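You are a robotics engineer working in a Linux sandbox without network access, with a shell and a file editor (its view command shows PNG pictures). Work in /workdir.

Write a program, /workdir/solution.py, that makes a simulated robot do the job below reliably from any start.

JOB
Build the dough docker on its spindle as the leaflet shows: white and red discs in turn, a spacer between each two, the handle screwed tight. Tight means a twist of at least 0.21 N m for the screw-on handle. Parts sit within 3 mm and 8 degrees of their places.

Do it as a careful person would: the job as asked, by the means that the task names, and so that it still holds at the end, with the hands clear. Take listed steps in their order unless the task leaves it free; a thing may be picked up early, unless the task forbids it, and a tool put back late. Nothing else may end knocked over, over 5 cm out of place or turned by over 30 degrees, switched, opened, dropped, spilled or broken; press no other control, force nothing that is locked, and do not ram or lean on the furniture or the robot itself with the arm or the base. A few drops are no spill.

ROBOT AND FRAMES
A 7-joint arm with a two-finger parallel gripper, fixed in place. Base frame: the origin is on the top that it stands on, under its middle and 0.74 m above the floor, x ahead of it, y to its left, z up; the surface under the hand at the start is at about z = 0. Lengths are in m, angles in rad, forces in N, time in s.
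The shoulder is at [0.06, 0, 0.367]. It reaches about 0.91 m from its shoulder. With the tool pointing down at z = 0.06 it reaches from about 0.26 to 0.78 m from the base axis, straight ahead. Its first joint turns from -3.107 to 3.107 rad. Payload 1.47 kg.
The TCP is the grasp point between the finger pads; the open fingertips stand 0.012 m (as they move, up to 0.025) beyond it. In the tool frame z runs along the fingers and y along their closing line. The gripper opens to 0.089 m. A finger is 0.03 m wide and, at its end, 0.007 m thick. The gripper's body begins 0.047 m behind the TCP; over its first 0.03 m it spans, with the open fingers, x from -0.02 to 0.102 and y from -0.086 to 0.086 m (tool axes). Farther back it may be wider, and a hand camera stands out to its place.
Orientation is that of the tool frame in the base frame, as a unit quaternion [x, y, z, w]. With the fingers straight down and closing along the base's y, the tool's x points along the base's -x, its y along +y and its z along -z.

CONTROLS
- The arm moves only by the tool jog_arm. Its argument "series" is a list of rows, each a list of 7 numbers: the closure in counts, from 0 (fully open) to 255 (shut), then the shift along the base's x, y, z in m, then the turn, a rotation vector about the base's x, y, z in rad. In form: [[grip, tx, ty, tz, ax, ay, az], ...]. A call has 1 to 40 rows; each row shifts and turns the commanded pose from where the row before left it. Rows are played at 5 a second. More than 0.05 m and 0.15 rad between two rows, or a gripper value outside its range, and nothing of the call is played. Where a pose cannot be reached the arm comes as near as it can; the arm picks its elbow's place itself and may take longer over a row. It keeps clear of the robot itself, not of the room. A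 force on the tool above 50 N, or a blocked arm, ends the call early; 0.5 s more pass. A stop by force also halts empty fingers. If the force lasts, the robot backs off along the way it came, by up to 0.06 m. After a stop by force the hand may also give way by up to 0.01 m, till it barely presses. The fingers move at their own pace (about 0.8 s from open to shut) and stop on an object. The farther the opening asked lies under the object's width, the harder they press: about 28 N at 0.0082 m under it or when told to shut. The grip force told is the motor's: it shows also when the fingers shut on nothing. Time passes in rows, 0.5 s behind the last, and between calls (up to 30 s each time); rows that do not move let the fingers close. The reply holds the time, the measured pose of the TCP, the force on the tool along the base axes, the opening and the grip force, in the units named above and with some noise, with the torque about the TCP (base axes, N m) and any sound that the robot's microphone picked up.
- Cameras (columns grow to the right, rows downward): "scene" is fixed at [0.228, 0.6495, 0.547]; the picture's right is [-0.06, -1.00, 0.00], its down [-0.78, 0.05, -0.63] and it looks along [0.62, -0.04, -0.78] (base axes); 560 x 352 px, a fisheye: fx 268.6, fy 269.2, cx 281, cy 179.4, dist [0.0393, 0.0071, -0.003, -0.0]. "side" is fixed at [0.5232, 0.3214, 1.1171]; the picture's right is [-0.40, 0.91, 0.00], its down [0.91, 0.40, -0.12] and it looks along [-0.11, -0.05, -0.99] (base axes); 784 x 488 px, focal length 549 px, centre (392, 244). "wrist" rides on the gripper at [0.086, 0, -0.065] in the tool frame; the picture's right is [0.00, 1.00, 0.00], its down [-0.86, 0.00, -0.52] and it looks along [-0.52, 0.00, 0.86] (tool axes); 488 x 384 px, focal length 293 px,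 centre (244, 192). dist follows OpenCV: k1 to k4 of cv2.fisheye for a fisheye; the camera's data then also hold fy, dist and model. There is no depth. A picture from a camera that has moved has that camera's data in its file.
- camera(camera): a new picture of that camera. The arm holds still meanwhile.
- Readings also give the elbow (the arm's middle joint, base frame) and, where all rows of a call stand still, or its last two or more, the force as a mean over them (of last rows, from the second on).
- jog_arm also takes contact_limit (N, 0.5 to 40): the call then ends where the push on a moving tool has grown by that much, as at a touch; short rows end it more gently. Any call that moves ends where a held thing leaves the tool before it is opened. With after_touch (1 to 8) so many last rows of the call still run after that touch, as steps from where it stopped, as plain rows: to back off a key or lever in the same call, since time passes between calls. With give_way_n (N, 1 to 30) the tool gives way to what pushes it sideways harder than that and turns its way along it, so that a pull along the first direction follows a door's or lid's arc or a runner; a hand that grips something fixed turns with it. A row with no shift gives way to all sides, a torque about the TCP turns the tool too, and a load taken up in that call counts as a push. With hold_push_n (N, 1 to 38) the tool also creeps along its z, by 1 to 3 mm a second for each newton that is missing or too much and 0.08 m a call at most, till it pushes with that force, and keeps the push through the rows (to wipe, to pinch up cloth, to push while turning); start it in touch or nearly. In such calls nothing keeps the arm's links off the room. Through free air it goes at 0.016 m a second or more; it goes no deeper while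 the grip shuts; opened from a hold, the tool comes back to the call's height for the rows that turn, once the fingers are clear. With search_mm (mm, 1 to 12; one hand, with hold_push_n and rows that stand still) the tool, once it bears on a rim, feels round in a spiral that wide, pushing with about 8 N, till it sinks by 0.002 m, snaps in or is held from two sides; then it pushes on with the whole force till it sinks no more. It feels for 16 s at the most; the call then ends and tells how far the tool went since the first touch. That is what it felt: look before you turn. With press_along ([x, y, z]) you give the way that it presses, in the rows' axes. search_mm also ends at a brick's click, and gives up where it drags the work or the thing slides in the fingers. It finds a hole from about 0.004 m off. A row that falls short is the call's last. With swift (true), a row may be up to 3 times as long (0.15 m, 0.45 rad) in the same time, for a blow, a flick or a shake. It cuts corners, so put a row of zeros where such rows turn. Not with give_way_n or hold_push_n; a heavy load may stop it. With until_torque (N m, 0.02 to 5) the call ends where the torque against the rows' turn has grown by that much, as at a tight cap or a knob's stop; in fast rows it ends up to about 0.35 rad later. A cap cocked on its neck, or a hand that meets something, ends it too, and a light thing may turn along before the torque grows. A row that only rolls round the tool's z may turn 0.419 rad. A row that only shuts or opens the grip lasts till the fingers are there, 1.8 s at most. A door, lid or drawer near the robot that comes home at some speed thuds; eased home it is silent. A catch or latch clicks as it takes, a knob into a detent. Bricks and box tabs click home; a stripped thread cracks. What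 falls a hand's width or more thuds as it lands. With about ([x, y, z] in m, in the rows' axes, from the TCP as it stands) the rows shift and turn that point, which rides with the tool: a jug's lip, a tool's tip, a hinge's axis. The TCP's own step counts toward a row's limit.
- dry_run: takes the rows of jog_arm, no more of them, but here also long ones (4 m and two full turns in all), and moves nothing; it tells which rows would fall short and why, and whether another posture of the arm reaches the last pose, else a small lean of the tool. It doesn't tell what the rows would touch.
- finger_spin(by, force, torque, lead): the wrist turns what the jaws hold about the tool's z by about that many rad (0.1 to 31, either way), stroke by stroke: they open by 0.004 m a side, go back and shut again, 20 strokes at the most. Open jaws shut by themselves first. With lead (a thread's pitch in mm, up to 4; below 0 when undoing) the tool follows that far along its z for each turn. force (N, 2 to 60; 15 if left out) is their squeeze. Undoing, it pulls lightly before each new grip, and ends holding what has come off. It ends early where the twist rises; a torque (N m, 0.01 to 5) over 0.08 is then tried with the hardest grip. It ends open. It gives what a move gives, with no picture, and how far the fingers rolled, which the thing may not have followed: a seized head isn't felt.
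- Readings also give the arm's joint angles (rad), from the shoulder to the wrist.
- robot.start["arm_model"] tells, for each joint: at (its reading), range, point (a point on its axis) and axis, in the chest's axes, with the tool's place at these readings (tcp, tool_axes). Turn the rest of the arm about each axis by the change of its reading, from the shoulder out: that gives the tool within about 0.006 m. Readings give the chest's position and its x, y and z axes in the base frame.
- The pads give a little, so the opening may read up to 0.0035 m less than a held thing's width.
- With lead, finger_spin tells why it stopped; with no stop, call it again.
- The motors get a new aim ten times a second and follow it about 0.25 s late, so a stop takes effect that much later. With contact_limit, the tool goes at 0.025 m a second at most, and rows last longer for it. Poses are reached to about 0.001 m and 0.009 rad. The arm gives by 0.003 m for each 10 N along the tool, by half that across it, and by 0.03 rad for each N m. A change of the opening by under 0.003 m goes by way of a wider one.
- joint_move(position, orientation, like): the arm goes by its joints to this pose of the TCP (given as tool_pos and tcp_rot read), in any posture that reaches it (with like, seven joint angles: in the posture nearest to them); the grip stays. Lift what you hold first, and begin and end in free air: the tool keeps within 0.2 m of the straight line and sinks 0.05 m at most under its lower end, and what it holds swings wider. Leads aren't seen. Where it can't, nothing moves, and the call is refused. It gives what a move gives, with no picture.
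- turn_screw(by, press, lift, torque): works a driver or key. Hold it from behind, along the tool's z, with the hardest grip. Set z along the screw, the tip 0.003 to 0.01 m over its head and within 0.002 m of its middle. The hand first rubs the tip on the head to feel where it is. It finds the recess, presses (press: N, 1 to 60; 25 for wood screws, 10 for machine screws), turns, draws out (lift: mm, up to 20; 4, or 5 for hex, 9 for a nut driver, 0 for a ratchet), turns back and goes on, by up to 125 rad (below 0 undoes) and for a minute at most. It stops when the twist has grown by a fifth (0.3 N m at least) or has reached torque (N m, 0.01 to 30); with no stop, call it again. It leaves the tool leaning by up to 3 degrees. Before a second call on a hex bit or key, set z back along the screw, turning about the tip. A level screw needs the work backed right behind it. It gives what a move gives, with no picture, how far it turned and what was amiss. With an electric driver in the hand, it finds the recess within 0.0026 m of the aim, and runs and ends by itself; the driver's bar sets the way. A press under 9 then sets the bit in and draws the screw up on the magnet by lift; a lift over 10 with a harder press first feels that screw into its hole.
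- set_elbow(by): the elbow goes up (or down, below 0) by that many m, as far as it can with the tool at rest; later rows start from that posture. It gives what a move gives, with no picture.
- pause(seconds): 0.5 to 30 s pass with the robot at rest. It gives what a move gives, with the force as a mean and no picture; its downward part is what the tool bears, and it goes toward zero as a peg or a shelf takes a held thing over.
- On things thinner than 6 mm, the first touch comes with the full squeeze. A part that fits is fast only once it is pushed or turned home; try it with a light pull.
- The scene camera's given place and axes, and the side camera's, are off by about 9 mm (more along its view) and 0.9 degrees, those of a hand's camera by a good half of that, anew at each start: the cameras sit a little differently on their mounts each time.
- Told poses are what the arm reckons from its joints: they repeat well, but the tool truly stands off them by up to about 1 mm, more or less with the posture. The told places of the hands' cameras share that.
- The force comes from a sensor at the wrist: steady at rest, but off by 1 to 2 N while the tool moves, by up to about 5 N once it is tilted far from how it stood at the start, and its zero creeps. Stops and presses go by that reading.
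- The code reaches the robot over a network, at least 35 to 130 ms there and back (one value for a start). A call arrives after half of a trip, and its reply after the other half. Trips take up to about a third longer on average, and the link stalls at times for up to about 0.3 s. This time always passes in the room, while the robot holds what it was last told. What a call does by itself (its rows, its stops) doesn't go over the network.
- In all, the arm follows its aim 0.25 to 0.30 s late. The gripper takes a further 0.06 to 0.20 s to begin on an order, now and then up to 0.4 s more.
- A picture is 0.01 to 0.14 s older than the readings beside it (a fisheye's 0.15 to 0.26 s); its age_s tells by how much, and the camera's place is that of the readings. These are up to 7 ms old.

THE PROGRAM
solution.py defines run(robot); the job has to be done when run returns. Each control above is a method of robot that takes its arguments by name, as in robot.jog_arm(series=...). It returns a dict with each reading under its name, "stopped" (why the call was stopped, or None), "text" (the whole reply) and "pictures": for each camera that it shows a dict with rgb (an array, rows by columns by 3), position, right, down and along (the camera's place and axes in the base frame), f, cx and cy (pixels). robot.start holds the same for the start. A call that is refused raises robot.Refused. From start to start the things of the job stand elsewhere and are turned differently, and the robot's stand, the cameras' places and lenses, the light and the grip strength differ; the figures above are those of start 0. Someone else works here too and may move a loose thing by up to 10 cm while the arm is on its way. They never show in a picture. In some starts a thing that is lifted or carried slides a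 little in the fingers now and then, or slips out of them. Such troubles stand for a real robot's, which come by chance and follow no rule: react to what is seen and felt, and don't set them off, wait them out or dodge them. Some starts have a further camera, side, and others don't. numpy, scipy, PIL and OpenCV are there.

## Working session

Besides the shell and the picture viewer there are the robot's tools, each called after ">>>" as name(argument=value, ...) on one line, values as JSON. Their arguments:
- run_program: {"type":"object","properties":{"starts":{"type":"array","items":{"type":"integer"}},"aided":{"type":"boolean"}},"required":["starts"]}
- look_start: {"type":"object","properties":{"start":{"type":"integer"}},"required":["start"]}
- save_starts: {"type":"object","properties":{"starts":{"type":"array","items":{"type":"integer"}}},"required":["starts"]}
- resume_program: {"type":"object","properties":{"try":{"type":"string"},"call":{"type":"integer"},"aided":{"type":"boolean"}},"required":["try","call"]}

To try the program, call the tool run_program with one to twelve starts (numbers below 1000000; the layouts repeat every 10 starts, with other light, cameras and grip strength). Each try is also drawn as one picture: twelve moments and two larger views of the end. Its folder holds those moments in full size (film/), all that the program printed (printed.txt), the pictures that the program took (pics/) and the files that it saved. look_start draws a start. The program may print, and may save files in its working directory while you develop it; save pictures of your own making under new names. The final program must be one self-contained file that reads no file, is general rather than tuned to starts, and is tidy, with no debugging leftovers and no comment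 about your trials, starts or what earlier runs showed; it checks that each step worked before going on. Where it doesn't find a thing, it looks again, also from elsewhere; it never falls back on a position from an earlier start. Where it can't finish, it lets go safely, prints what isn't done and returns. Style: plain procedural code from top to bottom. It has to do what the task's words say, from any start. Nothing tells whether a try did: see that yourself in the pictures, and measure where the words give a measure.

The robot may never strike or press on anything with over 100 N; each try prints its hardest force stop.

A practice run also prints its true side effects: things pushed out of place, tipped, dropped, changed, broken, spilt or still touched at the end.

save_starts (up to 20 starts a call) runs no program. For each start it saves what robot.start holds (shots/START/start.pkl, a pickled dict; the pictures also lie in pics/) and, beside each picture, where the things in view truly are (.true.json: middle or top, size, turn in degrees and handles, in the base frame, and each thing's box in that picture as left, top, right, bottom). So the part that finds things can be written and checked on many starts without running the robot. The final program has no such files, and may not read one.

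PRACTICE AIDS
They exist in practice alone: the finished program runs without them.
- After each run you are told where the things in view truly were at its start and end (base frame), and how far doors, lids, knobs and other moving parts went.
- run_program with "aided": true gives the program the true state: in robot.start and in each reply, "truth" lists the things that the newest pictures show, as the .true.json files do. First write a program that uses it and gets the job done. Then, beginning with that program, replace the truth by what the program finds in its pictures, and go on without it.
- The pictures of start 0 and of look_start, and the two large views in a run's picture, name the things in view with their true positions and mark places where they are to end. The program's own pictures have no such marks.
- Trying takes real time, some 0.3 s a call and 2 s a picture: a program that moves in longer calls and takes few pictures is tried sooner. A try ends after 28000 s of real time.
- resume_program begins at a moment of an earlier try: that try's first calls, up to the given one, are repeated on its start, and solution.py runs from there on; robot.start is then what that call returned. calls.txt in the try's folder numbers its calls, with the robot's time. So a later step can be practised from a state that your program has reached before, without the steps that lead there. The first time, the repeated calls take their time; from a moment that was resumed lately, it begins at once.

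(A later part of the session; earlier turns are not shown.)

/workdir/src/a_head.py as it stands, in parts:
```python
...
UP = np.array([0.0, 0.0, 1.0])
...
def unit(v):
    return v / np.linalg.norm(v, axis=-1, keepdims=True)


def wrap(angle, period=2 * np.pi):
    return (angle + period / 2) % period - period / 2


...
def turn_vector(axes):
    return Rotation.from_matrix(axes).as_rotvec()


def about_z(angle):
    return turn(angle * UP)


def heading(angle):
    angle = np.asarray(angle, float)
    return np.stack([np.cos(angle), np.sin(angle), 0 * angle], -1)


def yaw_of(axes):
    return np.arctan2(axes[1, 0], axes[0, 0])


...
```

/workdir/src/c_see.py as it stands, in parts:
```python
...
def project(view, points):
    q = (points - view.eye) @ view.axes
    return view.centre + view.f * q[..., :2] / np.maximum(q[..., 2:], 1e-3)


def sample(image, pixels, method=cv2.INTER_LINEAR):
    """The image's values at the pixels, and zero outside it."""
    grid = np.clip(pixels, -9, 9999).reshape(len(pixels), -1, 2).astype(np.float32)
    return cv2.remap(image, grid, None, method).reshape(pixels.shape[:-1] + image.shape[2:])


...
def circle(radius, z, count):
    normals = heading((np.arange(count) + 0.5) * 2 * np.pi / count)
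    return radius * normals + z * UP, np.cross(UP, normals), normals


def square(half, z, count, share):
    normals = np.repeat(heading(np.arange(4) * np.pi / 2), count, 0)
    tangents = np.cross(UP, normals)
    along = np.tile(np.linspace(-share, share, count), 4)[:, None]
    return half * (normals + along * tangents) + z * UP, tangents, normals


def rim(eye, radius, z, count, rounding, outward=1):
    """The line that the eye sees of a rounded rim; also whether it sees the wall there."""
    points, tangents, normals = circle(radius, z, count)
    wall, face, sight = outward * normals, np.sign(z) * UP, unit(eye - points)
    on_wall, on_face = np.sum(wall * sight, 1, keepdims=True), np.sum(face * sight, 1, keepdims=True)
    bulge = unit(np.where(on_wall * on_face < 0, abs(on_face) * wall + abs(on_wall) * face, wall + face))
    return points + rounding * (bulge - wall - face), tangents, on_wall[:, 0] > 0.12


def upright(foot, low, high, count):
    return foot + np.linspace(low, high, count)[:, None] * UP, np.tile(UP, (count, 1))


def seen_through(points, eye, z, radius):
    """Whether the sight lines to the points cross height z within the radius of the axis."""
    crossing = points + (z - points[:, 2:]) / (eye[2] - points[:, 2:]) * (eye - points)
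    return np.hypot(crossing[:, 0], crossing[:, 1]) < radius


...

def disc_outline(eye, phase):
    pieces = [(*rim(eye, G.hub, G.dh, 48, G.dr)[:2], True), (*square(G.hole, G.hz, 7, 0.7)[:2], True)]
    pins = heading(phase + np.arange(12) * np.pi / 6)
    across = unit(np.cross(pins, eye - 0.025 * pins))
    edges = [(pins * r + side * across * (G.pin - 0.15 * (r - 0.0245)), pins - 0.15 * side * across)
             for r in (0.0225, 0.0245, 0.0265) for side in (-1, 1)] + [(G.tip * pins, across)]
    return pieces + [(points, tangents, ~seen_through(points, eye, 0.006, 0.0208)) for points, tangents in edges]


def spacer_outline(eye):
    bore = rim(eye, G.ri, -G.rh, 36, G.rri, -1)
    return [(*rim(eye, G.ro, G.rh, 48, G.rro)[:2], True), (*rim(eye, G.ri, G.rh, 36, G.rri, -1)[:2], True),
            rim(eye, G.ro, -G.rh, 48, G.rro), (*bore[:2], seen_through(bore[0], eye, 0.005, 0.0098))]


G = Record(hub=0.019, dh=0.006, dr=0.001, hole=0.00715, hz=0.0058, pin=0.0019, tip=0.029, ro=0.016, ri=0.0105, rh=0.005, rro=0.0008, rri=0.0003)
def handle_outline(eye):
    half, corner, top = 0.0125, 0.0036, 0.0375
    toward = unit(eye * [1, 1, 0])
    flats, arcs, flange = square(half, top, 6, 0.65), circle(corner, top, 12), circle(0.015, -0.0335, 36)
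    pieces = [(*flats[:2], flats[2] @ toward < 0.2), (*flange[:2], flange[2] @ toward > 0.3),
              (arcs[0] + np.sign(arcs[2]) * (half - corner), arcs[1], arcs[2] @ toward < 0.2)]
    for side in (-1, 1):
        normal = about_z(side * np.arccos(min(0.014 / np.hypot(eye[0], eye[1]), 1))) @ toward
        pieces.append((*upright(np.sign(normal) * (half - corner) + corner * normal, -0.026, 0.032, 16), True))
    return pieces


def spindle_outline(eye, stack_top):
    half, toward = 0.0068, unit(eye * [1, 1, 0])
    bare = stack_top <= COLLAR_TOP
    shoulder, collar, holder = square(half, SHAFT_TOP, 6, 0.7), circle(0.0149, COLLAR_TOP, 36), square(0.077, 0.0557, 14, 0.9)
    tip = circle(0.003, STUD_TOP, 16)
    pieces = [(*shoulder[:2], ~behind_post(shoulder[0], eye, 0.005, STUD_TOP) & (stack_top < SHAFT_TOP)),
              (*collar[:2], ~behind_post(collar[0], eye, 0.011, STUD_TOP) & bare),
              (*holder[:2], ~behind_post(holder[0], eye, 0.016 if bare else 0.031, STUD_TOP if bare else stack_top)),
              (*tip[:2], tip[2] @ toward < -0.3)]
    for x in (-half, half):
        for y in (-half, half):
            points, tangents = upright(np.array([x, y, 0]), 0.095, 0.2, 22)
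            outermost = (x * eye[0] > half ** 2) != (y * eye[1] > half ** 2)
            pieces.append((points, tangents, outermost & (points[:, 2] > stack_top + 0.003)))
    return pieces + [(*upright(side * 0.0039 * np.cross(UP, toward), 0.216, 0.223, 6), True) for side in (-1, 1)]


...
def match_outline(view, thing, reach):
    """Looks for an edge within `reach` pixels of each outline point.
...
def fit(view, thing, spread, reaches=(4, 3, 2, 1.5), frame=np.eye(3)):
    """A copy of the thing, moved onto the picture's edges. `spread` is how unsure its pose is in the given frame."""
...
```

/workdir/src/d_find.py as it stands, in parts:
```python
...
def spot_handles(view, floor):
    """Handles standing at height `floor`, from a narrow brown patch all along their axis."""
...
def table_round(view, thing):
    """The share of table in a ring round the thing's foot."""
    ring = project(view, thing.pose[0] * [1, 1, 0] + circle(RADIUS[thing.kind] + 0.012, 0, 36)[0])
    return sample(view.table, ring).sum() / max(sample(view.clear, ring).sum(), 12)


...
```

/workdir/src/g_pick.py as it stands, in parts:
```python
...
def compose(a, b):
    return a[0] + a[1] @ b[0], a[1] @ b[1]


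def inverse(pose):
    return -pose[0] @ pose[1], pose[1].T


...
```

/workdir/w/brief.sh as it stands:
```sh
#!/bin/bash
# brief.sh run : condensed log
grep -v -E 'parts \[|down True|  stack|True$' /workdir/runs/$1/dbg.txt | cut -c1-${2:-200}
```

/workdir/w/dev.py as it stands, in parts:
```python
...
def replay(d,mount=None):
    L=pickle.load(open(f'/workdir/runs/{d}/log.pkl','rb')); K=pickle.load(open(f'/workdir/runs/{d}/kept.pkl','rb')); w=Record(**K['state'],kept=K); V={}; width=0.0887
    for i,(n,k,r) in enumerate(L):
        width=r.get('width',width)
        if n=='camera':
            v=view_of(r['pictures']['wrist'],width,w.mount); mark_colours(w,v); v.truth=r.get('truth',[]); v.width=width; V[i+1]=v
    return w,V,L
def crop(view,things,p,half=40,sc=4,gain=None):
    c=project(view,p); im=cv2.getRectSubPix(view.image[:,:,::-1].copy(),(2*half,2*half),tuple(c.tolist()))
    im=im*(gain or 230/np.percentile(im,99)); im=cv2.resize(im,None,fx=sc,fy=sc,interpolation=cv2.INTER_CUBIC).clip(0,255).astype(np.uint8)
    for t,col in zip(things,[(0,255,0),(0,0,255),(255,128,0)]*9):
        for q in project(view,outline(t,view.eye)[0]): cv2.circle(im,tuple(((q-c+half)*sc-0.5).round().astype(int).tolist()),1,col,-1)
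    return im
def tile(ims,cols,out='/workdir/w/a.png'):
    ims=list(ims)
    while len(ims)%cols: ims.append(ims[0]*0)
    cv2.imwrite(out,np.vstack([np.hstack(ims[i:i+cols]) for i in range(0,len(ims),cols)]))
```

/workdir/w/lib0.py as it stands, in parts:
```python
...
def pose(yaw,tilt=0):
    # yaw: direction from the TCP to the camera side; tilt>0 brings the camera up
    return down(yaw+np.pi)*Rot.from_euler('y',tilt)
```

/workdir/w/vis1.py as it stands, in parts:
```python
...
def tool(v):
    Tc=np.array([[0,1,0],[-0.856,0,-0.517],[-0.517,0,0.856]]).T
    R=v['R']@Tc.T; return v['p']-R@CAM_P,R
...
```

View /workdir/start0/pics/000_side.png

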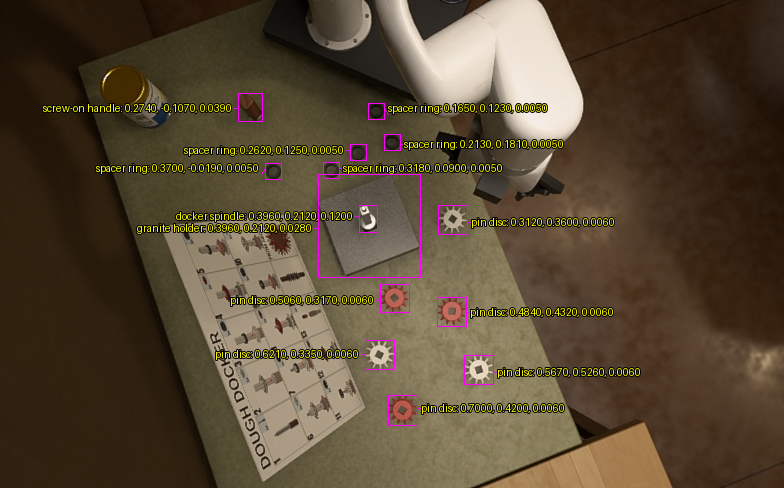

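```bash
cd /workdir && ls runs/011_start7 runs/011_start7/film; w/brief.sh 011_start7 230 | tail -50; cat w/t7.py; cat w/t9.py
```

```text
runs/011_start7:
calls.txt
dbg.txt
film
film.png
kept.pkl
log.pkl
pics
printed.txt
solution.py

runs/011_start7/film:
00_0s.png
01_27s.png
02_57s.png
03_85s.png
04_110s.png
05_132s.png
06_168s.png
07_201s.png
08_256s.png
09_317s.png
10_375s.png
11_572s.png
[162]   closed 0.0563 [-0.1, 0.6, 0.3]
[165]   held [-8.5652  0.0614 22.218 ] change [-1.0313  0.0614  3.5667] [ -0.9 -12.1   0.2] score 0.58 share 0.98
[165]   spindle [-0.5156 -0.3566  0.2415] [ 0.08  0.05 -0.02] score 0.41 share 0.99
[172] pick spacer [0.243  0.0176 0.0041] twist -0.00 tilt -0.20 room 0.037 cost 0.20 False
[177]   at grip: off [-0.2038 -0.1332 -0.0371] [-0.2, -0.1, 0.6]
[178]   closed 0.0315 [-0.3, 0.2, 0.6]
[181]   held [ 5.9143  0.0763 23.2956] change [-1.8872  0.0763  1.2432] [ 0.5 -1.6 -0.2] score 0.62 share 0.85
[181]   spindle [-0.8543  1.1627 -1.2867] [-0.08  0.08  0.08] score 0.57 share 0.77
[188] pick red [ 0.4876 -0.5934  0.0055] twist 0.09 tilt 0.10 room 0.039 cost 0.10 False
[193]   at grip: off [0.1193 0.0884 0.1349] [-0.1, 0.1, 0.4]
[194]   closed 0.0563 [-0.1, 0.2, 0.5]
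[197]   held [-0.0216 -0.0218 17.2411] change [ 0.0049 -0.0218 -1.3251] [ 0.5 -0.4  0.1] score 0.64 share 0.96
[197]   spindle [ 0.0737 -0.4903  0.1775] [ 0.03  0.14 -0.03] score 0.71 share 1.00
[204] pick handle [ 0.1615 -0.1923  0.0386] twist 0.40 tilt -0.10 room 0.035 cost 0.61 False
[209]   at grip: off [-0.3149 -0.496   0.1618] [0.2, -0.1, 0.1]
[210]   closed 0.0259 [-0.1, -0.1, -0.3]
[211]   set aside at [ 0.3762 -0.0491  0.    ] 0
[213]    ! jog_arm [0.3766, -0.0486, 0.0639] 0.0259 [-0.1, 0.2, 0.3] stopped in row 3: the force on the tool changed by as much as was asked; the commanded pose now lies on the row's line, as far along as the tool got ["joints all
[221]   at grip: off [ 0.0803 -0.7015  0.1038] [-0.4, 0.1, 0.2]
[222]   closed 0.0259 [-0.2, 0.0, -0.1]
[225]   held [-0.8605  0.0918 19.2404] change [-0.9341  0.0918 -2.8634] [-0.  3.  0.] score 0.33 share 0.30
[225]   spindle [-0.2171 -0.1286 -1.5814] [0.06 0.01 0.06] score 0.81 share 0.97
[227]    ! jog_arm [0.3543, -0.2553, 0.2886] 0.0259 [-1.1, -0.1, 0.2] stopped in row 1: the force on the tool changed by as much as was asked; the commanded pose now lies on the row's line, as far along as the tool got ["joints al
[227]   down False z 0.2326 of 0.2105 off [0.6185 0.5696] [-1.1, -0.1, 0.2] 0.0259
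[228]    ! finger_spin [0.3545, -0.2579, 0.2868] 0.0395 [-0.4, -0.2, 0.5] None ['mean force: [-0.4, -0.49, 0.2]', 'fingers rolled: 17.977', 'strokes: 7']
[228]   spun z 0.2307 .665]
chest position: [-0.0001, 0.0001, 0.3671]
chest axes: [[1.0, 0.0, 0.0], [0.0, 1.0, 0.0], [0.0, 0.0, 1.0]]
fingers rolled: 17.977
strokes: 7 {'stopped': None, 'clock': 439.9, 'tool_pos': [0.3545, -0.2579, 0.2868], 'tcp_rot': [0.155, 0.987, 0.028, -0.009], 'ft_force': [-0.4, -0.2, 0.5], 'mean force': [-0.4, -0.49, 0.2], 'ft_torque': [0.02, -0.04, -0.02], 'wid
[229]    ! finger_spin [0.3553, -0.2588, 0.284] 0.0399 [-0.9, 0.0, 0.2] None ['mean force: [-0.94, 0.28, 0.23]', 'fingers rolled: 15.708', 'strokes: 6']
[229]   spun z 0.2280  0.6651]
chest position: [-0.0001, 0.0001, 0.3671]
chest axes: [[1.0, 0.0, 0.0], [0.0, 1.0, 0.0], [0.0, 0.0, 1.0]]
fingers rolled: 15.708
strokes: 6 {'stopped': None, 'clock': 502.0, 'tool_pos': [0.3553, -0.2588, 0.284], 'tcp_rot': [0.158, 0.987, 0.037, -0.005], 'ft_force': [-0.9, 0.0, 0.2], 'mean force': [-0.94, 0.28, 0.23], 'ft_torque': [-0.01, -0.13, -0.03], 'wid
[230]    ! finger_spin [0.354, -0.2581, 0.2817] 0.0403 [-0.9, 0.0, -0.2] the twist at the wrist rose to the torque asked for ['mean force: [-0.99, 0.01, -0.22]', 'fingers rolled: 6.754', 'strokes: 5', 'stopped: the twist at the wr
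[230]   spun z 0.2256 9, 0.6631]
chest position: [-0.0001, 0.0001, 0.3671]
chest axes: [[1.0, 0.0, 0.0], [0.0, 1.0, 0.0], [0.0, 0.0, 1.0]]
fingers rolled: 6.754
strokes: 5
stopped: the twist at the wrist rose to the torque asked for {'stopped': 'the twist at the wrist rose to the torque asked for', 'clock': 556.8, 'tool_pos': [0.354, -0.2581, 0.2817], 'tcp_rot': [0.956, 0.292, 0.016, -0.017], 'ft_fo
[231]    ! finger_spin [0.3538, -0.2576, 0.2814] 0.0403 [-0.5, -0.2, 0.3] the twist at the wrist rose to the torque asked for ['mean force: [-0.7, 0.0, 0.18]', 'fingers rolled: 0.035', 'strokes: 2', 'stopped: the twist at the wris
[231]   spun z 0.2253 0.6631]
chest position: [-0.0001, 0.0001, 0.3671]
chest axes: [[1.0, 0.0, 0.0], [0.0, 1.0, 0.0], [0.0, 0.0, 1.0]]
fingers rolled: 0.035
strokes: 2
stopped: the twist at the wrist rose to the torque asked for {'stopped': 'the twist at the wrist rose to the torque asked for', 'clock': 568.6, 'tool_pos': [0.3538, -0.2576, 0.2814], 'tcp_rot': [0.97, 0.243, 0.014, -0.012], 'ft_fo
exec(open('/workdir/w/dev.py').read())
for d,xy in [('011_start5',(0.163,0.176)),('011_start5',(0.164,0.083)),('011_start9',(0.155,0.084))]:
    w,V,L=replay(d); part=min(w.parts,key=lambda p:np.linalg.norm(p.pose[0][:2]-xy)); w.parts=[part]
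    print(d,part.kind,part.pose[0],'leaflet',w.leaflet)
    for tilt in (0,-0.1,-0.2,-0.28,-0.36,-0.45,-0.55,-0.7,0.2,0.36,0.55):
        out=[]
        for yaw in grip_yaws(part):
            pose=grip_pose(part,yaw,tilt); way=[backed_off(pose,x) for x in (0,0.02,0.05,STANDOFF)]; ok=all(in_reach(s,0.003) for s in way)
            way+=[raised(way[-1],z) for z in (0.15,0.2,0.25)]
            c,r=robot_balls(way,opening_for(part.kind)); room=room_at(w,c,part)-r; k=np.unravel_index(room.argmin(),room.shape)
            out.append((round(float(room.min()*1000)),round(float(wrap(yaw)),2),ok,round(float(min(map(stretch,way[:4]))),3),int(k[0]),c[k].round(3).tolist()))
        print(' ',tilt,sorted(out)[::-1][:2])
exec(open('/workdir/w/dev.py').read())
D=[]
for d in ['011_start1','011_start9','011_start5','011_start7']:
    w,V,L=replay(d)
    for k,h in w.kept.items():
        if k.startswith('held') and h.kind!='handle' and not (d=='011_start7' and k in('held_133','held_165')): D.append((V[int(k[5:])],h,d))
G0=dict(vars(G))
for gamma in (1,1.5,2.2):
  vars(G).update(G0)
  for v,h,d in D:
    if not hasattr(v,'raw'): v.raw=v.image
    v.image=(120*(v.raw/120)**gamma).astype(np.float32)
  for kinds,keys in ((('spacer',),['ro','ri','rh','rro','rri']),(('white','red'),['hub','dh','dr','hole','hz','pin','tip'])):
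    S=[(v,h) for v,h,d in D if h.kind in kinds]
    for it in range(4):
        A=np.diag([1/0.001**2]*len(keys)); b=A@np.array([getattr(G,k)-G0[k] for k in keys]); res=[]
        for v,h in S:
            sp=np.array([0.0005,0.0003,0.0004,0.004,0.004,0.01]); g=Record(kind=h.kind,pose=compose(v.tool,h.pose))
            f=fit(v,g,sp/4,(4,2,1.5),v.tool[1]); m=match_outline(v,f,1.5); P=outline(f,v.eye)[0]
            idx=[np.argmin(np.linalg.norm(P-p,axis=1)) for p in m.points]; J=[]
            for k in keys:
                setattr(G,k,getattr(G,k)+1e-8); Q=outline(f,v.eye)[0]; setattr(G,k,getattr(G,k)-1e-8)
                J.append(np.sum((Q-P)[idx]*m.gradient,1)/1e-8)
            J=np.array(J).T; Jp=levers(m,f.pose[0]); W=edge_weights(m,m.offset,1.5)/9
            F=np.kron(np.eye(2),v.tool[1].T); K=F.T@np.diag(sp**-2)@F; dr=np.r_[f.pose[0]-g.pose[0],turn_vector(f.pose[1]@g.pose[1].T)]
            Hp=Jp.T*W@Jp+K; C=J.T*W@Jp; gp=Jp.T@(W*m.offset)+K@dr
            A+=J.T*W@J-C@np.linalg.solve(Hp,C.T); b+=J.T@(W*m.offset)-C@np.linalg.solve(Hp,gp); res.append(abs(m.offset[m.clarity>0.5]))
        st=-np.linalg.solve(A,b)
        for k,x in zip(keys,st): setattr(G,k,getattr(G,k)+x)
    E=[]
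    for v,h in S:
        g=Record(kind=h.kind,pose=compose(v.tool,h.pose)); f=fit(v,g,IN_HAND,(6,4,3,2,1.5),v.tool[1]); p=compose(inverse(v.tool),f.pose)
        E.append(np.r_[(p[0]-h.pose[0])*1000,np.degrees(turn_vector(p[1]@h.pose[1].T))[1],f.score])
    print(gamma,{k:round(float(getattr(G,k))*1000,2) for k in keys},'res',np.median(np.concatenate(res)).round(3),'\n    mean',np.mean(E,0).round(2),'sd',np.std(E,0).round(2))
```

```bash
cd /workdir && python - <<'E'
import re
s=open('src/c_see.py').read()
a=s.index('def rim('); b=s.index('def upright(')
s=s[:a]+s[b:]
a=s.index('def disc_outline('); b=s.index('def handle_outline(')
s=s[:a]+'''def disc_outline(eye, phase):
    pieces = [(*circle(0.0189, 0.0057, 48)[:2], True), (*square(0.0073, 0.006, 7, 0.7)[:2], True)]
    pins = heading(phase + np.arange(12) * np.pi / 6)
    across = unit(np.cross(pins, eye - 0.025 * pins))
    edges = [(pins * r + side * across * (0.002 - 0.15 * (r - 0.0245)), pins - 0.15 * side * across)
             for r in (0.0225, 0.0245, 0.0265) for side in (-1, 1)] + [(0.0293 * pins, across)]
    return pieces + [(points, tangents, ~seen_through(points, eye, 0.006, 0.0208)) for points, tangents in edges]


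def spacer_outline(eye):
    outer, inner, half = 0.0159, 0.0105, 0.0046
    foot, bore = circle(outer, -half, 48), circle(inner, -half, 36)
    return [(*circle(outer, half, 48)[:2], True), (*circle(inner, half, 36)[:2], True),
            (*foot[:2], np.sum(foot[2] * unit(eye - foot[0]), 1) > 0.12), (*bore[:2], seen_through(bore[0], eye, half, 0.0098))]


'''+s[b:]
open('src/c_see.py','w').write(s)
E
cat > w/t10.py <<'E'
exec(open('/workdir/w/dev.py').read())
w,V,L=replay('011_start7')
h=w.kept['held_225']; v=V[225]; g=Record(kind='handle',pose=compose(v.tool,h.pose))
print(h.pose[0]); 
for i in range(218,len(L)):
    n,k,r=L[i]; t=[x for x in r.get('truth',[]) if 'handle' in x['name']]
    print(i+1,n,r.get('tool_pos'),r.get('width'),[(x['centre'],x['yaw']) for x in t])
a=crop(v,[g],g.pose[0]+0.005*UP,100,3); b=crop(v,[],g.pose[0]+0.005*UP,100,3)
i=[i for i in V if i<222][-1]; v=V[i]; f=spot_handles(v,0.0); print(i,[(x.pose[0],x.score) for x in f])
tile([a,b,crop(v,f,f[0].pose[0],100,3)],3)
E
python w/t10.py
```

```text
[ 0.0001 -0.      0.0221]
219 dry_run None None [([0.377, -0.049, 0.039], -169.0)]
220 jog_arm [0.3769, -0.0484, 0.1356] 0.0413 [([0.377, -0.049, 0.039], -169.0)]
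221 jog_arm [0.377, -0.0492, 0.0614] 0.0413 [([0.377, -0.049, 0.039], -169.0)]
222 jog_arm [0.3769, -0.0492, 0.0615] 0.0259 [([0.377, -0.049, 0.039], -168.0)]
223 jog_arm [0.377, -0.0482, 0.1467] 0.0259 [([0.377, -0.049, 0.124], -167.0)]
224 jog_arm [0.3531, -0.2545, 0.3162] 0.0259 [([0.353, -0.254, 0.293], 113.0)]
225 camera None None [([0.353, -0.254, 0.293], 113.0)]
226 jog_arm [0.354, -0.2556, 0.2912] 0.0259 [([0.353, -0.254, 0.268], 112.0)]
227 jog_arm [0.3543, -0.2553, 0.2886] 0.0259 [([0.354, -0.254, 0.266], 112.0)]
228 finger_spin [0.3545, -0.2579, 0.2868] 0.0395 [([0.353, -0.254, 0.254], 162.0)]
229 finger_spin [0.3553, -0.2588, 0.284] 0.0399 [([0.353, -0.254, 0.25], -19.0)]
230 finger_spin [0.354, -0.2581, 0.2817] 0.0403 [([0.353, -0.255, 0.249], -56.0)]
231 finger_spin [0.3538, -0.2576, 0.2814] 0.0403 [([0.353, -0.255, 0.249], -61.0)]
232 jog_arm [0.3538, -0.2576, 0.2814] 0.0605 [([0.353, -0.255, 0.249], -61.0)]
233 jog_arm [0.3535, -0.2568, 0.3509] 0.0605 [([0.353, -0.255, 0.249], -61.0)]
234 camera None None [([0.353, -0.255, 0.249], -61.0)]
218 [(array([ 0.3769, -0.0485,  0.0393]), np.float64(0.6263076551162068))]
```

View /workdir/w/a.png

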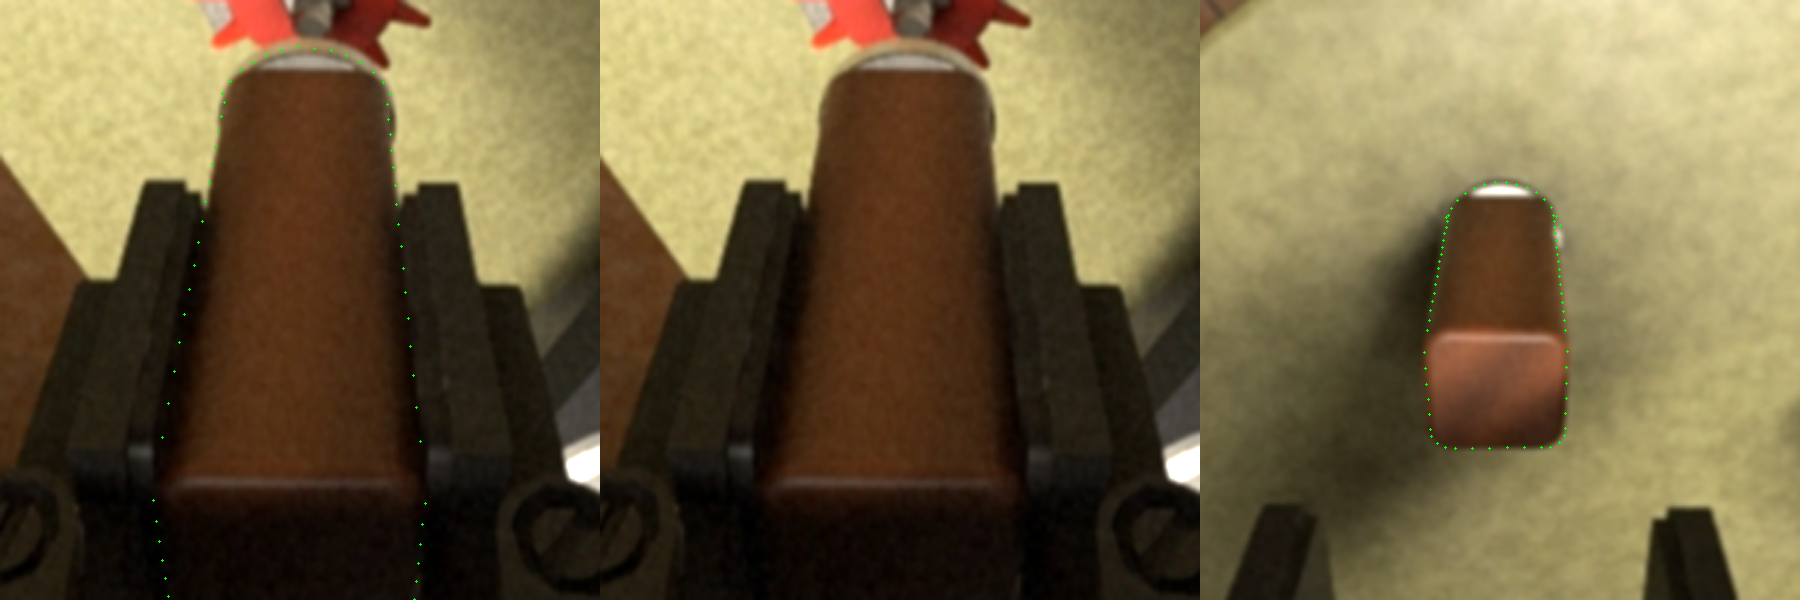

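```bash
cd /workdir && cat > w/t10.py <<'E'
exec(open('/workdir/w/dev.py').read())
import matplotlib; matplotlib.use('Agg')
import matplotlib.pyplot as plt
w,V,L=replay('011_start7')
fig,ax=plt.subplots(3,1,figsize=(14,9))
h=w.kept['held_225']; v=V[225]; S=[(v,compose(v.tool,h.pose))]
for i in (218,[i for i in V if i<209][-1]):
    f=spot_handles(V[i],0.0)[0]; f=fit(V[i],Record(kind='handle',pose=(f.pose[0]*[1,1,0]+0.039*UP,about_z(yaw_of(f.pose[1])))),[.004,.004,1e-5,1e-4,1e-4,.3]); S.append((V[i],f.pose))
for a,(v,pose) in zip(ax,S):
    loc=(v.eye-pose[0])@pose[1]; n=heading(np.round(np.arctan2(loc[1],loc[0])/(np.pi/2))*np.pi/2)
    z=np.arange(-0.055,0.075,0.0002); P=pose[0]+(0.0125*n+z[:,None]*UP)@pose[1].T
    im=sample(v.image,project(v,P),cv2.INTER_CUBIC)
    for c,col in enumerate('rgb'): a.plot(z*1000,im[:,c],col)
    a.set_xticks(np.arange(-55,76,5)); a.grid(); a.set_title(str(loc))
plt.tight_layout(); plt.savefig('w/a.png',dpi=80)
E
python w/t10.py 2>&1 | tail -3
```

```text
    import matplotlib; matplotlib.use('Agg')
    ^^^^^^^^^^^^^^^^^
ModuleNotFoundError: No module named 'matplotlib'
```

```bash
cd /workdir && cat > w/t10.py <<'E'
exec(open('/workdir/w/dev.py').read())
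w,V,L=replay('011_start7')
h=w.kept['held_225']; v=V[225]; S=[(v,compose(v.tool,h.pose))]
for i in (218,[i for i in V if i<209][-1]):
    f=spot_handles(V[i],0.0)[0]; f=fit(V[i],Record(kind='handle',pose=(f.pose[0]*[1,1,0]+0.039*UP,about_z(yaw_of(f.pose[1])))),[.004,.004,1e-5,1e-4,1e-4,.3]); S.append((V[i],f.pose))
for (v,pose) in S:
    loc=(v.eye-pose[0])@pose[1]; n=heading(np.round(np.arctan2(loc[1],loc[0])/(np.pi/2))*np.pi/2)
    z=np.arange(-0.055,0.095,0.0002); P=pose[0]+(0.0125*n+z[:,None]*UP)@pose[1].T
    im=sample(v.image,project(v,P),cv2.INTER_CUBIC); g=np.linalg.norm(im[4:]-im[:-4],axis=1); zz=z[2:-2]
    k=[i for i in range(6,len(g)-6) if g[i]==g[i-6:i+7].max() and g[i]>2.5]
    print(loc,n,[(round(zz[i]*1000,1),round(float(g[i])),im[max(i-8,0)].round().astype(int).tolist(),im[min(i+12,len(im)-1)].round().astype(int).tolist()) for i in k])
E
python w/t10.py 2>&1 | tail -3
```

```text
[ 0.0847 -0.0031  0.0858] [ 1. -0. -0.] [(np.float64(-50.4), 8, [71, 61, 49], [76, 66, 51]), (np.float64(-48.2), 11, [78, 68, 53], [66, 59, 48]), (np.float64(-41.0), 32, [63, 56, 45], [124, 99, 69]), (np.float64(-37.2), 17, [123, 98, 68], [109, 101, 85]), (np.float64(-35.2), 34, [112, 91, 66], [124, 118, 107]), (np.float64(-31.2), 54, [124, 118, 107], [64, 37, 21]), (np.float64(-26.8), 4, [64, 37, 20], [70, 40, 21]), (np.float64(-18.6), 6, [72, 42, 22], [67, 41, 20]), (np.float64(-16.6), 5, [67, 41, 21], [70, 42, 22]), (np.float64(-13.8), 5, [70, 43, 21], [66, 38, 17]), (np.float64(-11.8), 5, [69, 39, 20], [67, 38, 17]), (np.float64(-5.8), 5, [68, 39, 20], [69, 40, 19]), (np.float64(-3.2), 4, [66, 38, 17], [65, 36, 16]), (np.float64(0.6), 3, [65, 36, 16], [65, 36, 17]), (np.float64(2.8), 6, [65, 36, 16], [66, 37, 18]), (np.float64(5.0), 5, [67, 38, 18], [65, 35, 16]), (np.float64(10.8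), 5, [63, 35, 16], [62, 36, 16]), (np.float64(14.2), 4, [62, 34, 16], [62, 35, 15]), (np.float64(16.2), 3, [63, 34, 17], [62, 36, 16]), (np.float64(17.8), 3, [60, 34, 14], [61, 36, 15]), (np.float64(21.0), 4, [62, 35, 15], [62, 37, 15]), (np.float64(25.6), 4, [62, 36, 16], [59, 33, 15]), (np.float64(27.4), 6, [61, 35, 16], [58, 33, 13]), (np.float64(30.6), 7, [60, 33, 15], [58, 31, 13]), (np.float64(33.6), 6, [58, 34, 16], [59, 36, 17]), (np.float64(39.0), 47, [61, 32, 15], [20, 11, 4]), (np.float64(41.6), 9, [30, 15, 6], [10, 5, 2]), (np.float64(45.0), 5, [10, 5, 2], [12, 5, 2]), (np.float64(47.0), 8, [11, 7, 4], [14, 9, 4]), (np.float64(50.8), 27, [16, 9, 6], [0, 0, 0])]
[ 0.0839 -0.0044  0.1724] [ 1. -0. -0.] [(np.float64(-44.8), 19, [138, 128, 94], [99, 91, 67]), (np.float64(-38.6), 58, [124, 118, 98], [242, 240, 224]), (np.float64(-31.8), 70, [236, 233, 216], [94, 77, 57]), (np.float64(32.0), 3, [80, 45, 23], [80, 48, 22]), (np.float64(38.8), 36, [101, 56, 29], [159, 112, 89]), (np.float64(41.6), 30, [154, 107, 80], [128, 80, 54]), (np.float64(46.6), 4, [125, 77, 52], [112, 70, 49]), (np.float64(50.6), 5, [112, 70, 49], [100, 65, 44]), (np.float64(53.8), 3, [102, 65, 45], [94, 60, 41]), (np.float64(57.4), 5, [94, 60, 41], [87, 54, 36]), (np.float64(60.2), 6, [87, 55, 37], [83, 51, 33]), (np.float64(67.0), 7, [78, 47, 29], [64, 35, 20]), (np.float64(72.6), 53, [57, 31, 16], [91, 83, 51]), (np.float64(75.2), 3, [90, 80, 53], [95, 89, 56]), (np.float64(77.6), 10, [92, 84, 54], [108, 100, 66]), (np.float64(80.0), 5, [102, 95, 61], [110, 100, 66]), (np.float64(83.2), 6, [112, 102, 67], [112, 105, 68]), (np.float64(85.8), 8, [114, 106, 71], [118, 110, 74]), (np.float64(88.4), 9, [119, 110, 74], [128, 119, 80]), (np.float64(92.4), 8, [128, 119, 80], [125, 116, 78])]
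[-0.0008 -0.0985  0.1601] [ 0. -1. -0.] [(np.float64(-42.8), 15, [100, 94, 69], [68, 65, 45]), (np.float64(-37.4), 34, [74, 70, 54], [145, 139, 128]), (np.float64(-31.2), 42, [139, 132, 120], [59, 40, 24]), (np.float64(-22.8), 3, [62, 37, 17], [69, 44, 22]), (np.float64(3.2), 3, [71, 41, 19], [75, 45, 21]), (np.float64(11.4), 3, [73, 42, 19], [71, 40, 18]), (np.float64(34.0), 5, [71, 41, 19], [72, 38, 17]), (np.float64(38.4), 36, [74, 40, 18], [106, 69, 52]), (np.float64(40.6), 27, [105, 68, 51], [89, 53, 33]), (np.float64(44.4), 4, [89, 53, 33], [79, 48, 29]), (np.float64(46.6), 6, [83, 49, 30], [74, 44, 29]), (np.float64(50.6), 4, [74, 44, 29], [73, 41, 27]), (np.float64(58.2), 6, [73, 43, 26], [76, 42, 25]), (np.float64(61.6), 4, [76, 44, 26], [70, 41, 24]), (np.float64(65.2), 13, [72, 42, 25], [59, 53, 32]), (np.float64(70.0), 6, [58, 54, 33], [52, 48, 28]), (np.float64(72.4), 6, [53, 48, 29], [47, 44, 28]), (np.float64(76.4), 13, [47, 44, 28], [18, 15, 6]), (np.float64(79.2), 8, [26, 23, 11], [10, 6, 2]), (np.float64(82.2), 4, [10, 4, 1], [6, 4, 0]), (np.float64(85.6), 4, [7, 5, 0], [6, 3, 1]), (np.float64(90.6), 13, [4, 3, 0], [21, 20, 12])]
```

```bash
cd /workdir && cat w/t5.py; python - <<'E'
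s=open('src/c_see.py').read()
a=s.index('def handle_outline('); b=s.index('def spindle_outline(')
s=s[:a]+'''def handle_outline(eye):
    half, corner, top, foot = 0.0125, 0.0036, 0.0378, -0.031
    toward = unit(eye * [1, 1, 0])
    upper, lower, arcs = square(half, top, 6, 0.65), square(half, foot, 6, 0.5), circle(corner, top, 12)
    flange = circle(0.015, foot, 36)
    pieces = [(*upper[:2], True), (*lower[:2], lower[2] @ toward > 0.5), (*flange[:2], flange[2] @ toward > 0.3),
              (arcs[0] + np.sign(arcs[2]) * (half - corner), arcs[1], arcs[2] @ toward < 0.2)]
    for side in (-1, 1):
        normal = about_z(side * np.arccos(min(0.014 / np.hypot(eye[0], eye[1]), 1))) @ toward
        pieces.append((*upright(np.sign(normal) * (half - corner) + corner * normal, -0.026, 0.032, 16), True))
    return pieces


'''+s[b:]
open('src/c_see.py','w').write(s)
E
cat > w/t10.py <<'E'
exec(open('/workdir/w/dev.py').read())
for d in ['011_start7','011_start1','011_start5','011_start9']:
    w,V,L=replay(d); out=[]
    for i,v in V.items():
        if i>240: continue
        T=[np.r_[x['centre'],x['yaw']] for x in v.truth if 'handle' in x['name']]
        for f in spot_handles(v,0.0):
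            if T: out.append((i,((f.pose[0]-T[0][:3])*1000).round(1).tolist(),round(float(wrap(np.degrees(yaw_of(f.pose[1]))-T[0][3],90))),round(float(f.score),2)))
            else: out.append((i,'none',f.pose[0].round(2).tolist(),round(float(f.score),2),round(float(table_round(v,f)),2)))
    print(d,out)
w,V,L=replay('011_start7'); h=w.kept['held_225']; v=V[225]; g=Record(kind='handle',pose=compose(v.tool,h.pose))
for sp in ([0.001,0.0003,0.001,0.004,0.01,0.01],[0.0002,0.0003,0.0002,0.002,0.002,0.01]):
    f=fit(v,g,sp,(3,2,1.5),v.tool[1]); p=compose(inverse(v.tool),f.pose); print((p[0]-h.pose[0])*1000,np.degrees(turn_vector(p[1]@h.pose[1].T)),f.score,f.share,len(match_outline(v,f,2).points))
E
python w/t10.py
```

```text
exec(open('/workdir/w/dev.py').read())
for d in sys.argv[1:]:
    w,V,L=replay(d); T={}; R={}
    for i,v in V.items():
        F=spot_parts(w,v)
        for t in v.truth:
            k=kind_of(t)
            if k not in HEIGHT: continue
            f=[f for f in F if f.kind==k and np.linalg.norm(f.pose[0]-t['centre'])<0.02]
            R.setdefault((k,*t['centre'][:2]),[]).append('%d:%.2f/%.2f/%.1f'%(i,getattr(f[0],'hint',0),f[0].score,1000*np.linalg.norm(f[0].pose[0]-t['centre'])) if f else '-')
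            if f: F=[x for x in F if x is not f[0]]
        for f in F: print('false',i,f.kind,f.pose[0],f.score)
    for k in sorted(R): print(k,' '.join(R[k]))
011_start7 [(3, [-0.5, 2.5, -0.7], -10, 0.73), (11, [0.0, 0.9, -0.6], 3, 0.67), (13, [0.1, 1.2, -0.5], -1, 0.72), (15, [-0.7, 1.1, -0.9], -1, 0.76), (19, [605.4, -119.6, -0.5], 10, 0.5), (21, [459.4, 22.8, -0.4], -7, 0.41), (23, [1.2, 0.4, -0.1], 3, 0.72), (25, [-0.5, 1.0, -0.6], 0, 0.8), (25, [-67.1, -120.7, -0.6], -22, 0.44), (37, [-0.2, 0.7, -0.2], 0, 0.69), (43, [-0.5, 0.6, -0.5], 0, 0.73), (53, [0.2, 0.4, -0.5], 1, 0.77), (59, [0.2, 0.8, -0.4], 0, 0.76), (75, [204.0, -115.1, -0.3], -12, 0.55), (85, [158.8, -13.8, -1.0], -19, 0.5), (85, [0.7, 0.5, -0.4], 2, 0.73), (101, [0.2, 0.3, 0.1], 1, 0.69), (107, [-0.1, 0.8, -0.2], 0, 0.7), (117, [0.2, 0.5, -0.3], 0, 0.73), (123, [0.3, 0.4, -0.3], 0, 0.68), (139, [201.1, -132.6, -0.2], 42, 0.45), (149, [0.0, 0.7, -0.7], 0, 0.76), (155, [0.6, 0.7, -0.2], 0, 0.75), (165, [-0.6, 1.5, -0.9], 1, 0.5), (181, [0.8, -0.6, 0.0], 4, 0.72), (187, [0.3, 0.1, -0.3], 4, 0.69), (203, [0.8, 0.4, -0.2], 2, 0.76), (206, [0.3, 0.3, 0.4], -1, 0.67), (218, [0.1, 0.5, 0.3], 2, 0.64), (234, [-75.2, -15.2, -210.5], -14, 0.41), (234, [-61.4, -39.3, -210.4], 4, 0.44)]
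011_start1 [(4, [1.1, 0.1, -0.6], -1, 0.75), (4, [-131.5, -14.0, -0.3], 20, 0.44), (8, [1.1, 0.4, -0.4], 2, 0.72), (14, [358.8, 175.5, -0.5], -33, 0.45), (14, [495.4, 43.1, -0.4], -21, 0.48), (14, [532.8, 6.3, -0.4], -21, 0.48), (16, [0.3, 0.7, -0.5], 0, 0.76), (16, [0.3, 0.7, -0.4], 0, 0.76), (18, [1.0, 0.2, -0.5], 2, 0.71), (18, [-129.1, -14.1, -0.3], 17, 0.47), (20, [0.1, 0.1, -0.6], 1, 0.74), (20, [0.1, 0.0, -0.6], 1, 0.74), (30, [0.8, -0.1, -0.2], -1, 0.7), (36, [1.0, -0.1, -0.2], -1, 0.73), (46, [1.3, 0.1, -0.3], -3, 0.69), (52, [0.8, 0.2, -0.6], -3, 0.67), (52, [0.8, 0.2, -0.6], -3, 0.67), (68, [170.4, 10.8, -0.3], -31, 0.5), (68, [1.1, 0.7, -0.5], -3, 0.78), (83, [1.7, 0.1, -1.4], 0, 0.66), (83, [1.7, 0.1, -1.2], 0, 0.65), (90, [157.9, 2.4, -0.2], -5, 0.44), (96, [177.7, -9.6, -0.5], -13, 0.44), (96, [6.5, -1.3, 0.0], -3, 0.72), (138, [1.4, -0.1, -0.1], -1, 0.7), (144, [1.3, -0.1, -0.0], -1, 0.75), (154, [290.2, -82.1, -0.4], -34, 0.54), (170, [1.0, 0.1, -0.4], -4, 0.69), (170, [182.5, 29.7, -0.7], 33, 0.52), (176, [1.1, 0.1, -0.4], -4, 0.72), (182, [0.7, 0.8, -0.2], 1, 0.76), (182, [0.7, 0.8, -0.2], 1, 0.75)]
011_start5 [(5, [-0.3, -7.6, 0.0], -1, 0.76), (9, [0.5, -1.0, -0.2], -1, 0.79), (9, [0.5, -1.0, -0.2], -1, 0.79), (11, [-0.5, -1.4, -0.3], -1, 0.78), (11, [-304.5, -157.2, -0.5], 20, 0.45), (13, [-307.6, -153.6, -0.5], 42, 0.47), (17, [174.8, -808.9, -0.4], 20, 0.43), (19, [186.0, -505.3, -0.3], 0, 0.51), (19, [186.3, -22.8, -0.3], -1, 0.45), (19, [185.7, -460.7, -0.4], -1, 0.43), (67, [-19.9, -366.4, -0.5], 34, 0.49), (109, [-0.0, -4.6, 0.5], -1, 0.88), (115, [-0.2, -4.0, 0.2], -1, 0.89), (131, [-67.7, -407.4, -0.3], -11, 0.52), (141, [-39.2, -400.9, -0.3], -21, 0.47)]
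011_start9 [(9, [-0.3, 1.1, -0.4], 0, 0.84), (11, [-0.0, 1.1, -0.5], 0, 0.8), (11, [0.0, 1.2, -0.6], -1, 0.79), (11, [-151.6, -82.5, -0.3], -35, 0.41), (13, [-152.1, -80.0, -0.6], 16, 0.42), (13, [-199.2, -413.2, -0.4], -22, 0.44), (19, [290.7, -434.3, -0.7], -26, 0.52), (19, [290.5, 30.7, -0.6], -25, 0.47), (19, [290.2, -188.5, -0.5], -27, 0.4), (67, [83.6, -311.7, -0.5], -41, 0.55), (77, [60.6, -338.4, -0.3], 7, 0.54), (141, [70.3, -351.7, -0.3], 36, 0.46), (157, [282.8, -685.3, 0.1], 11, 0.42), (157, [446.7, -515.8, -0.0], 28, 0.41)]
[ 0.2277  0.1102 -0.3002] [-0.0048  0.1937  0.0038] 0.5700486314899147 0.4146341463414634 34
[ 0.0689  0.0954 -0.1314] [-0.0052  0.0916  0.0447] 0.523053889062845 0.4146341463414634 34
```

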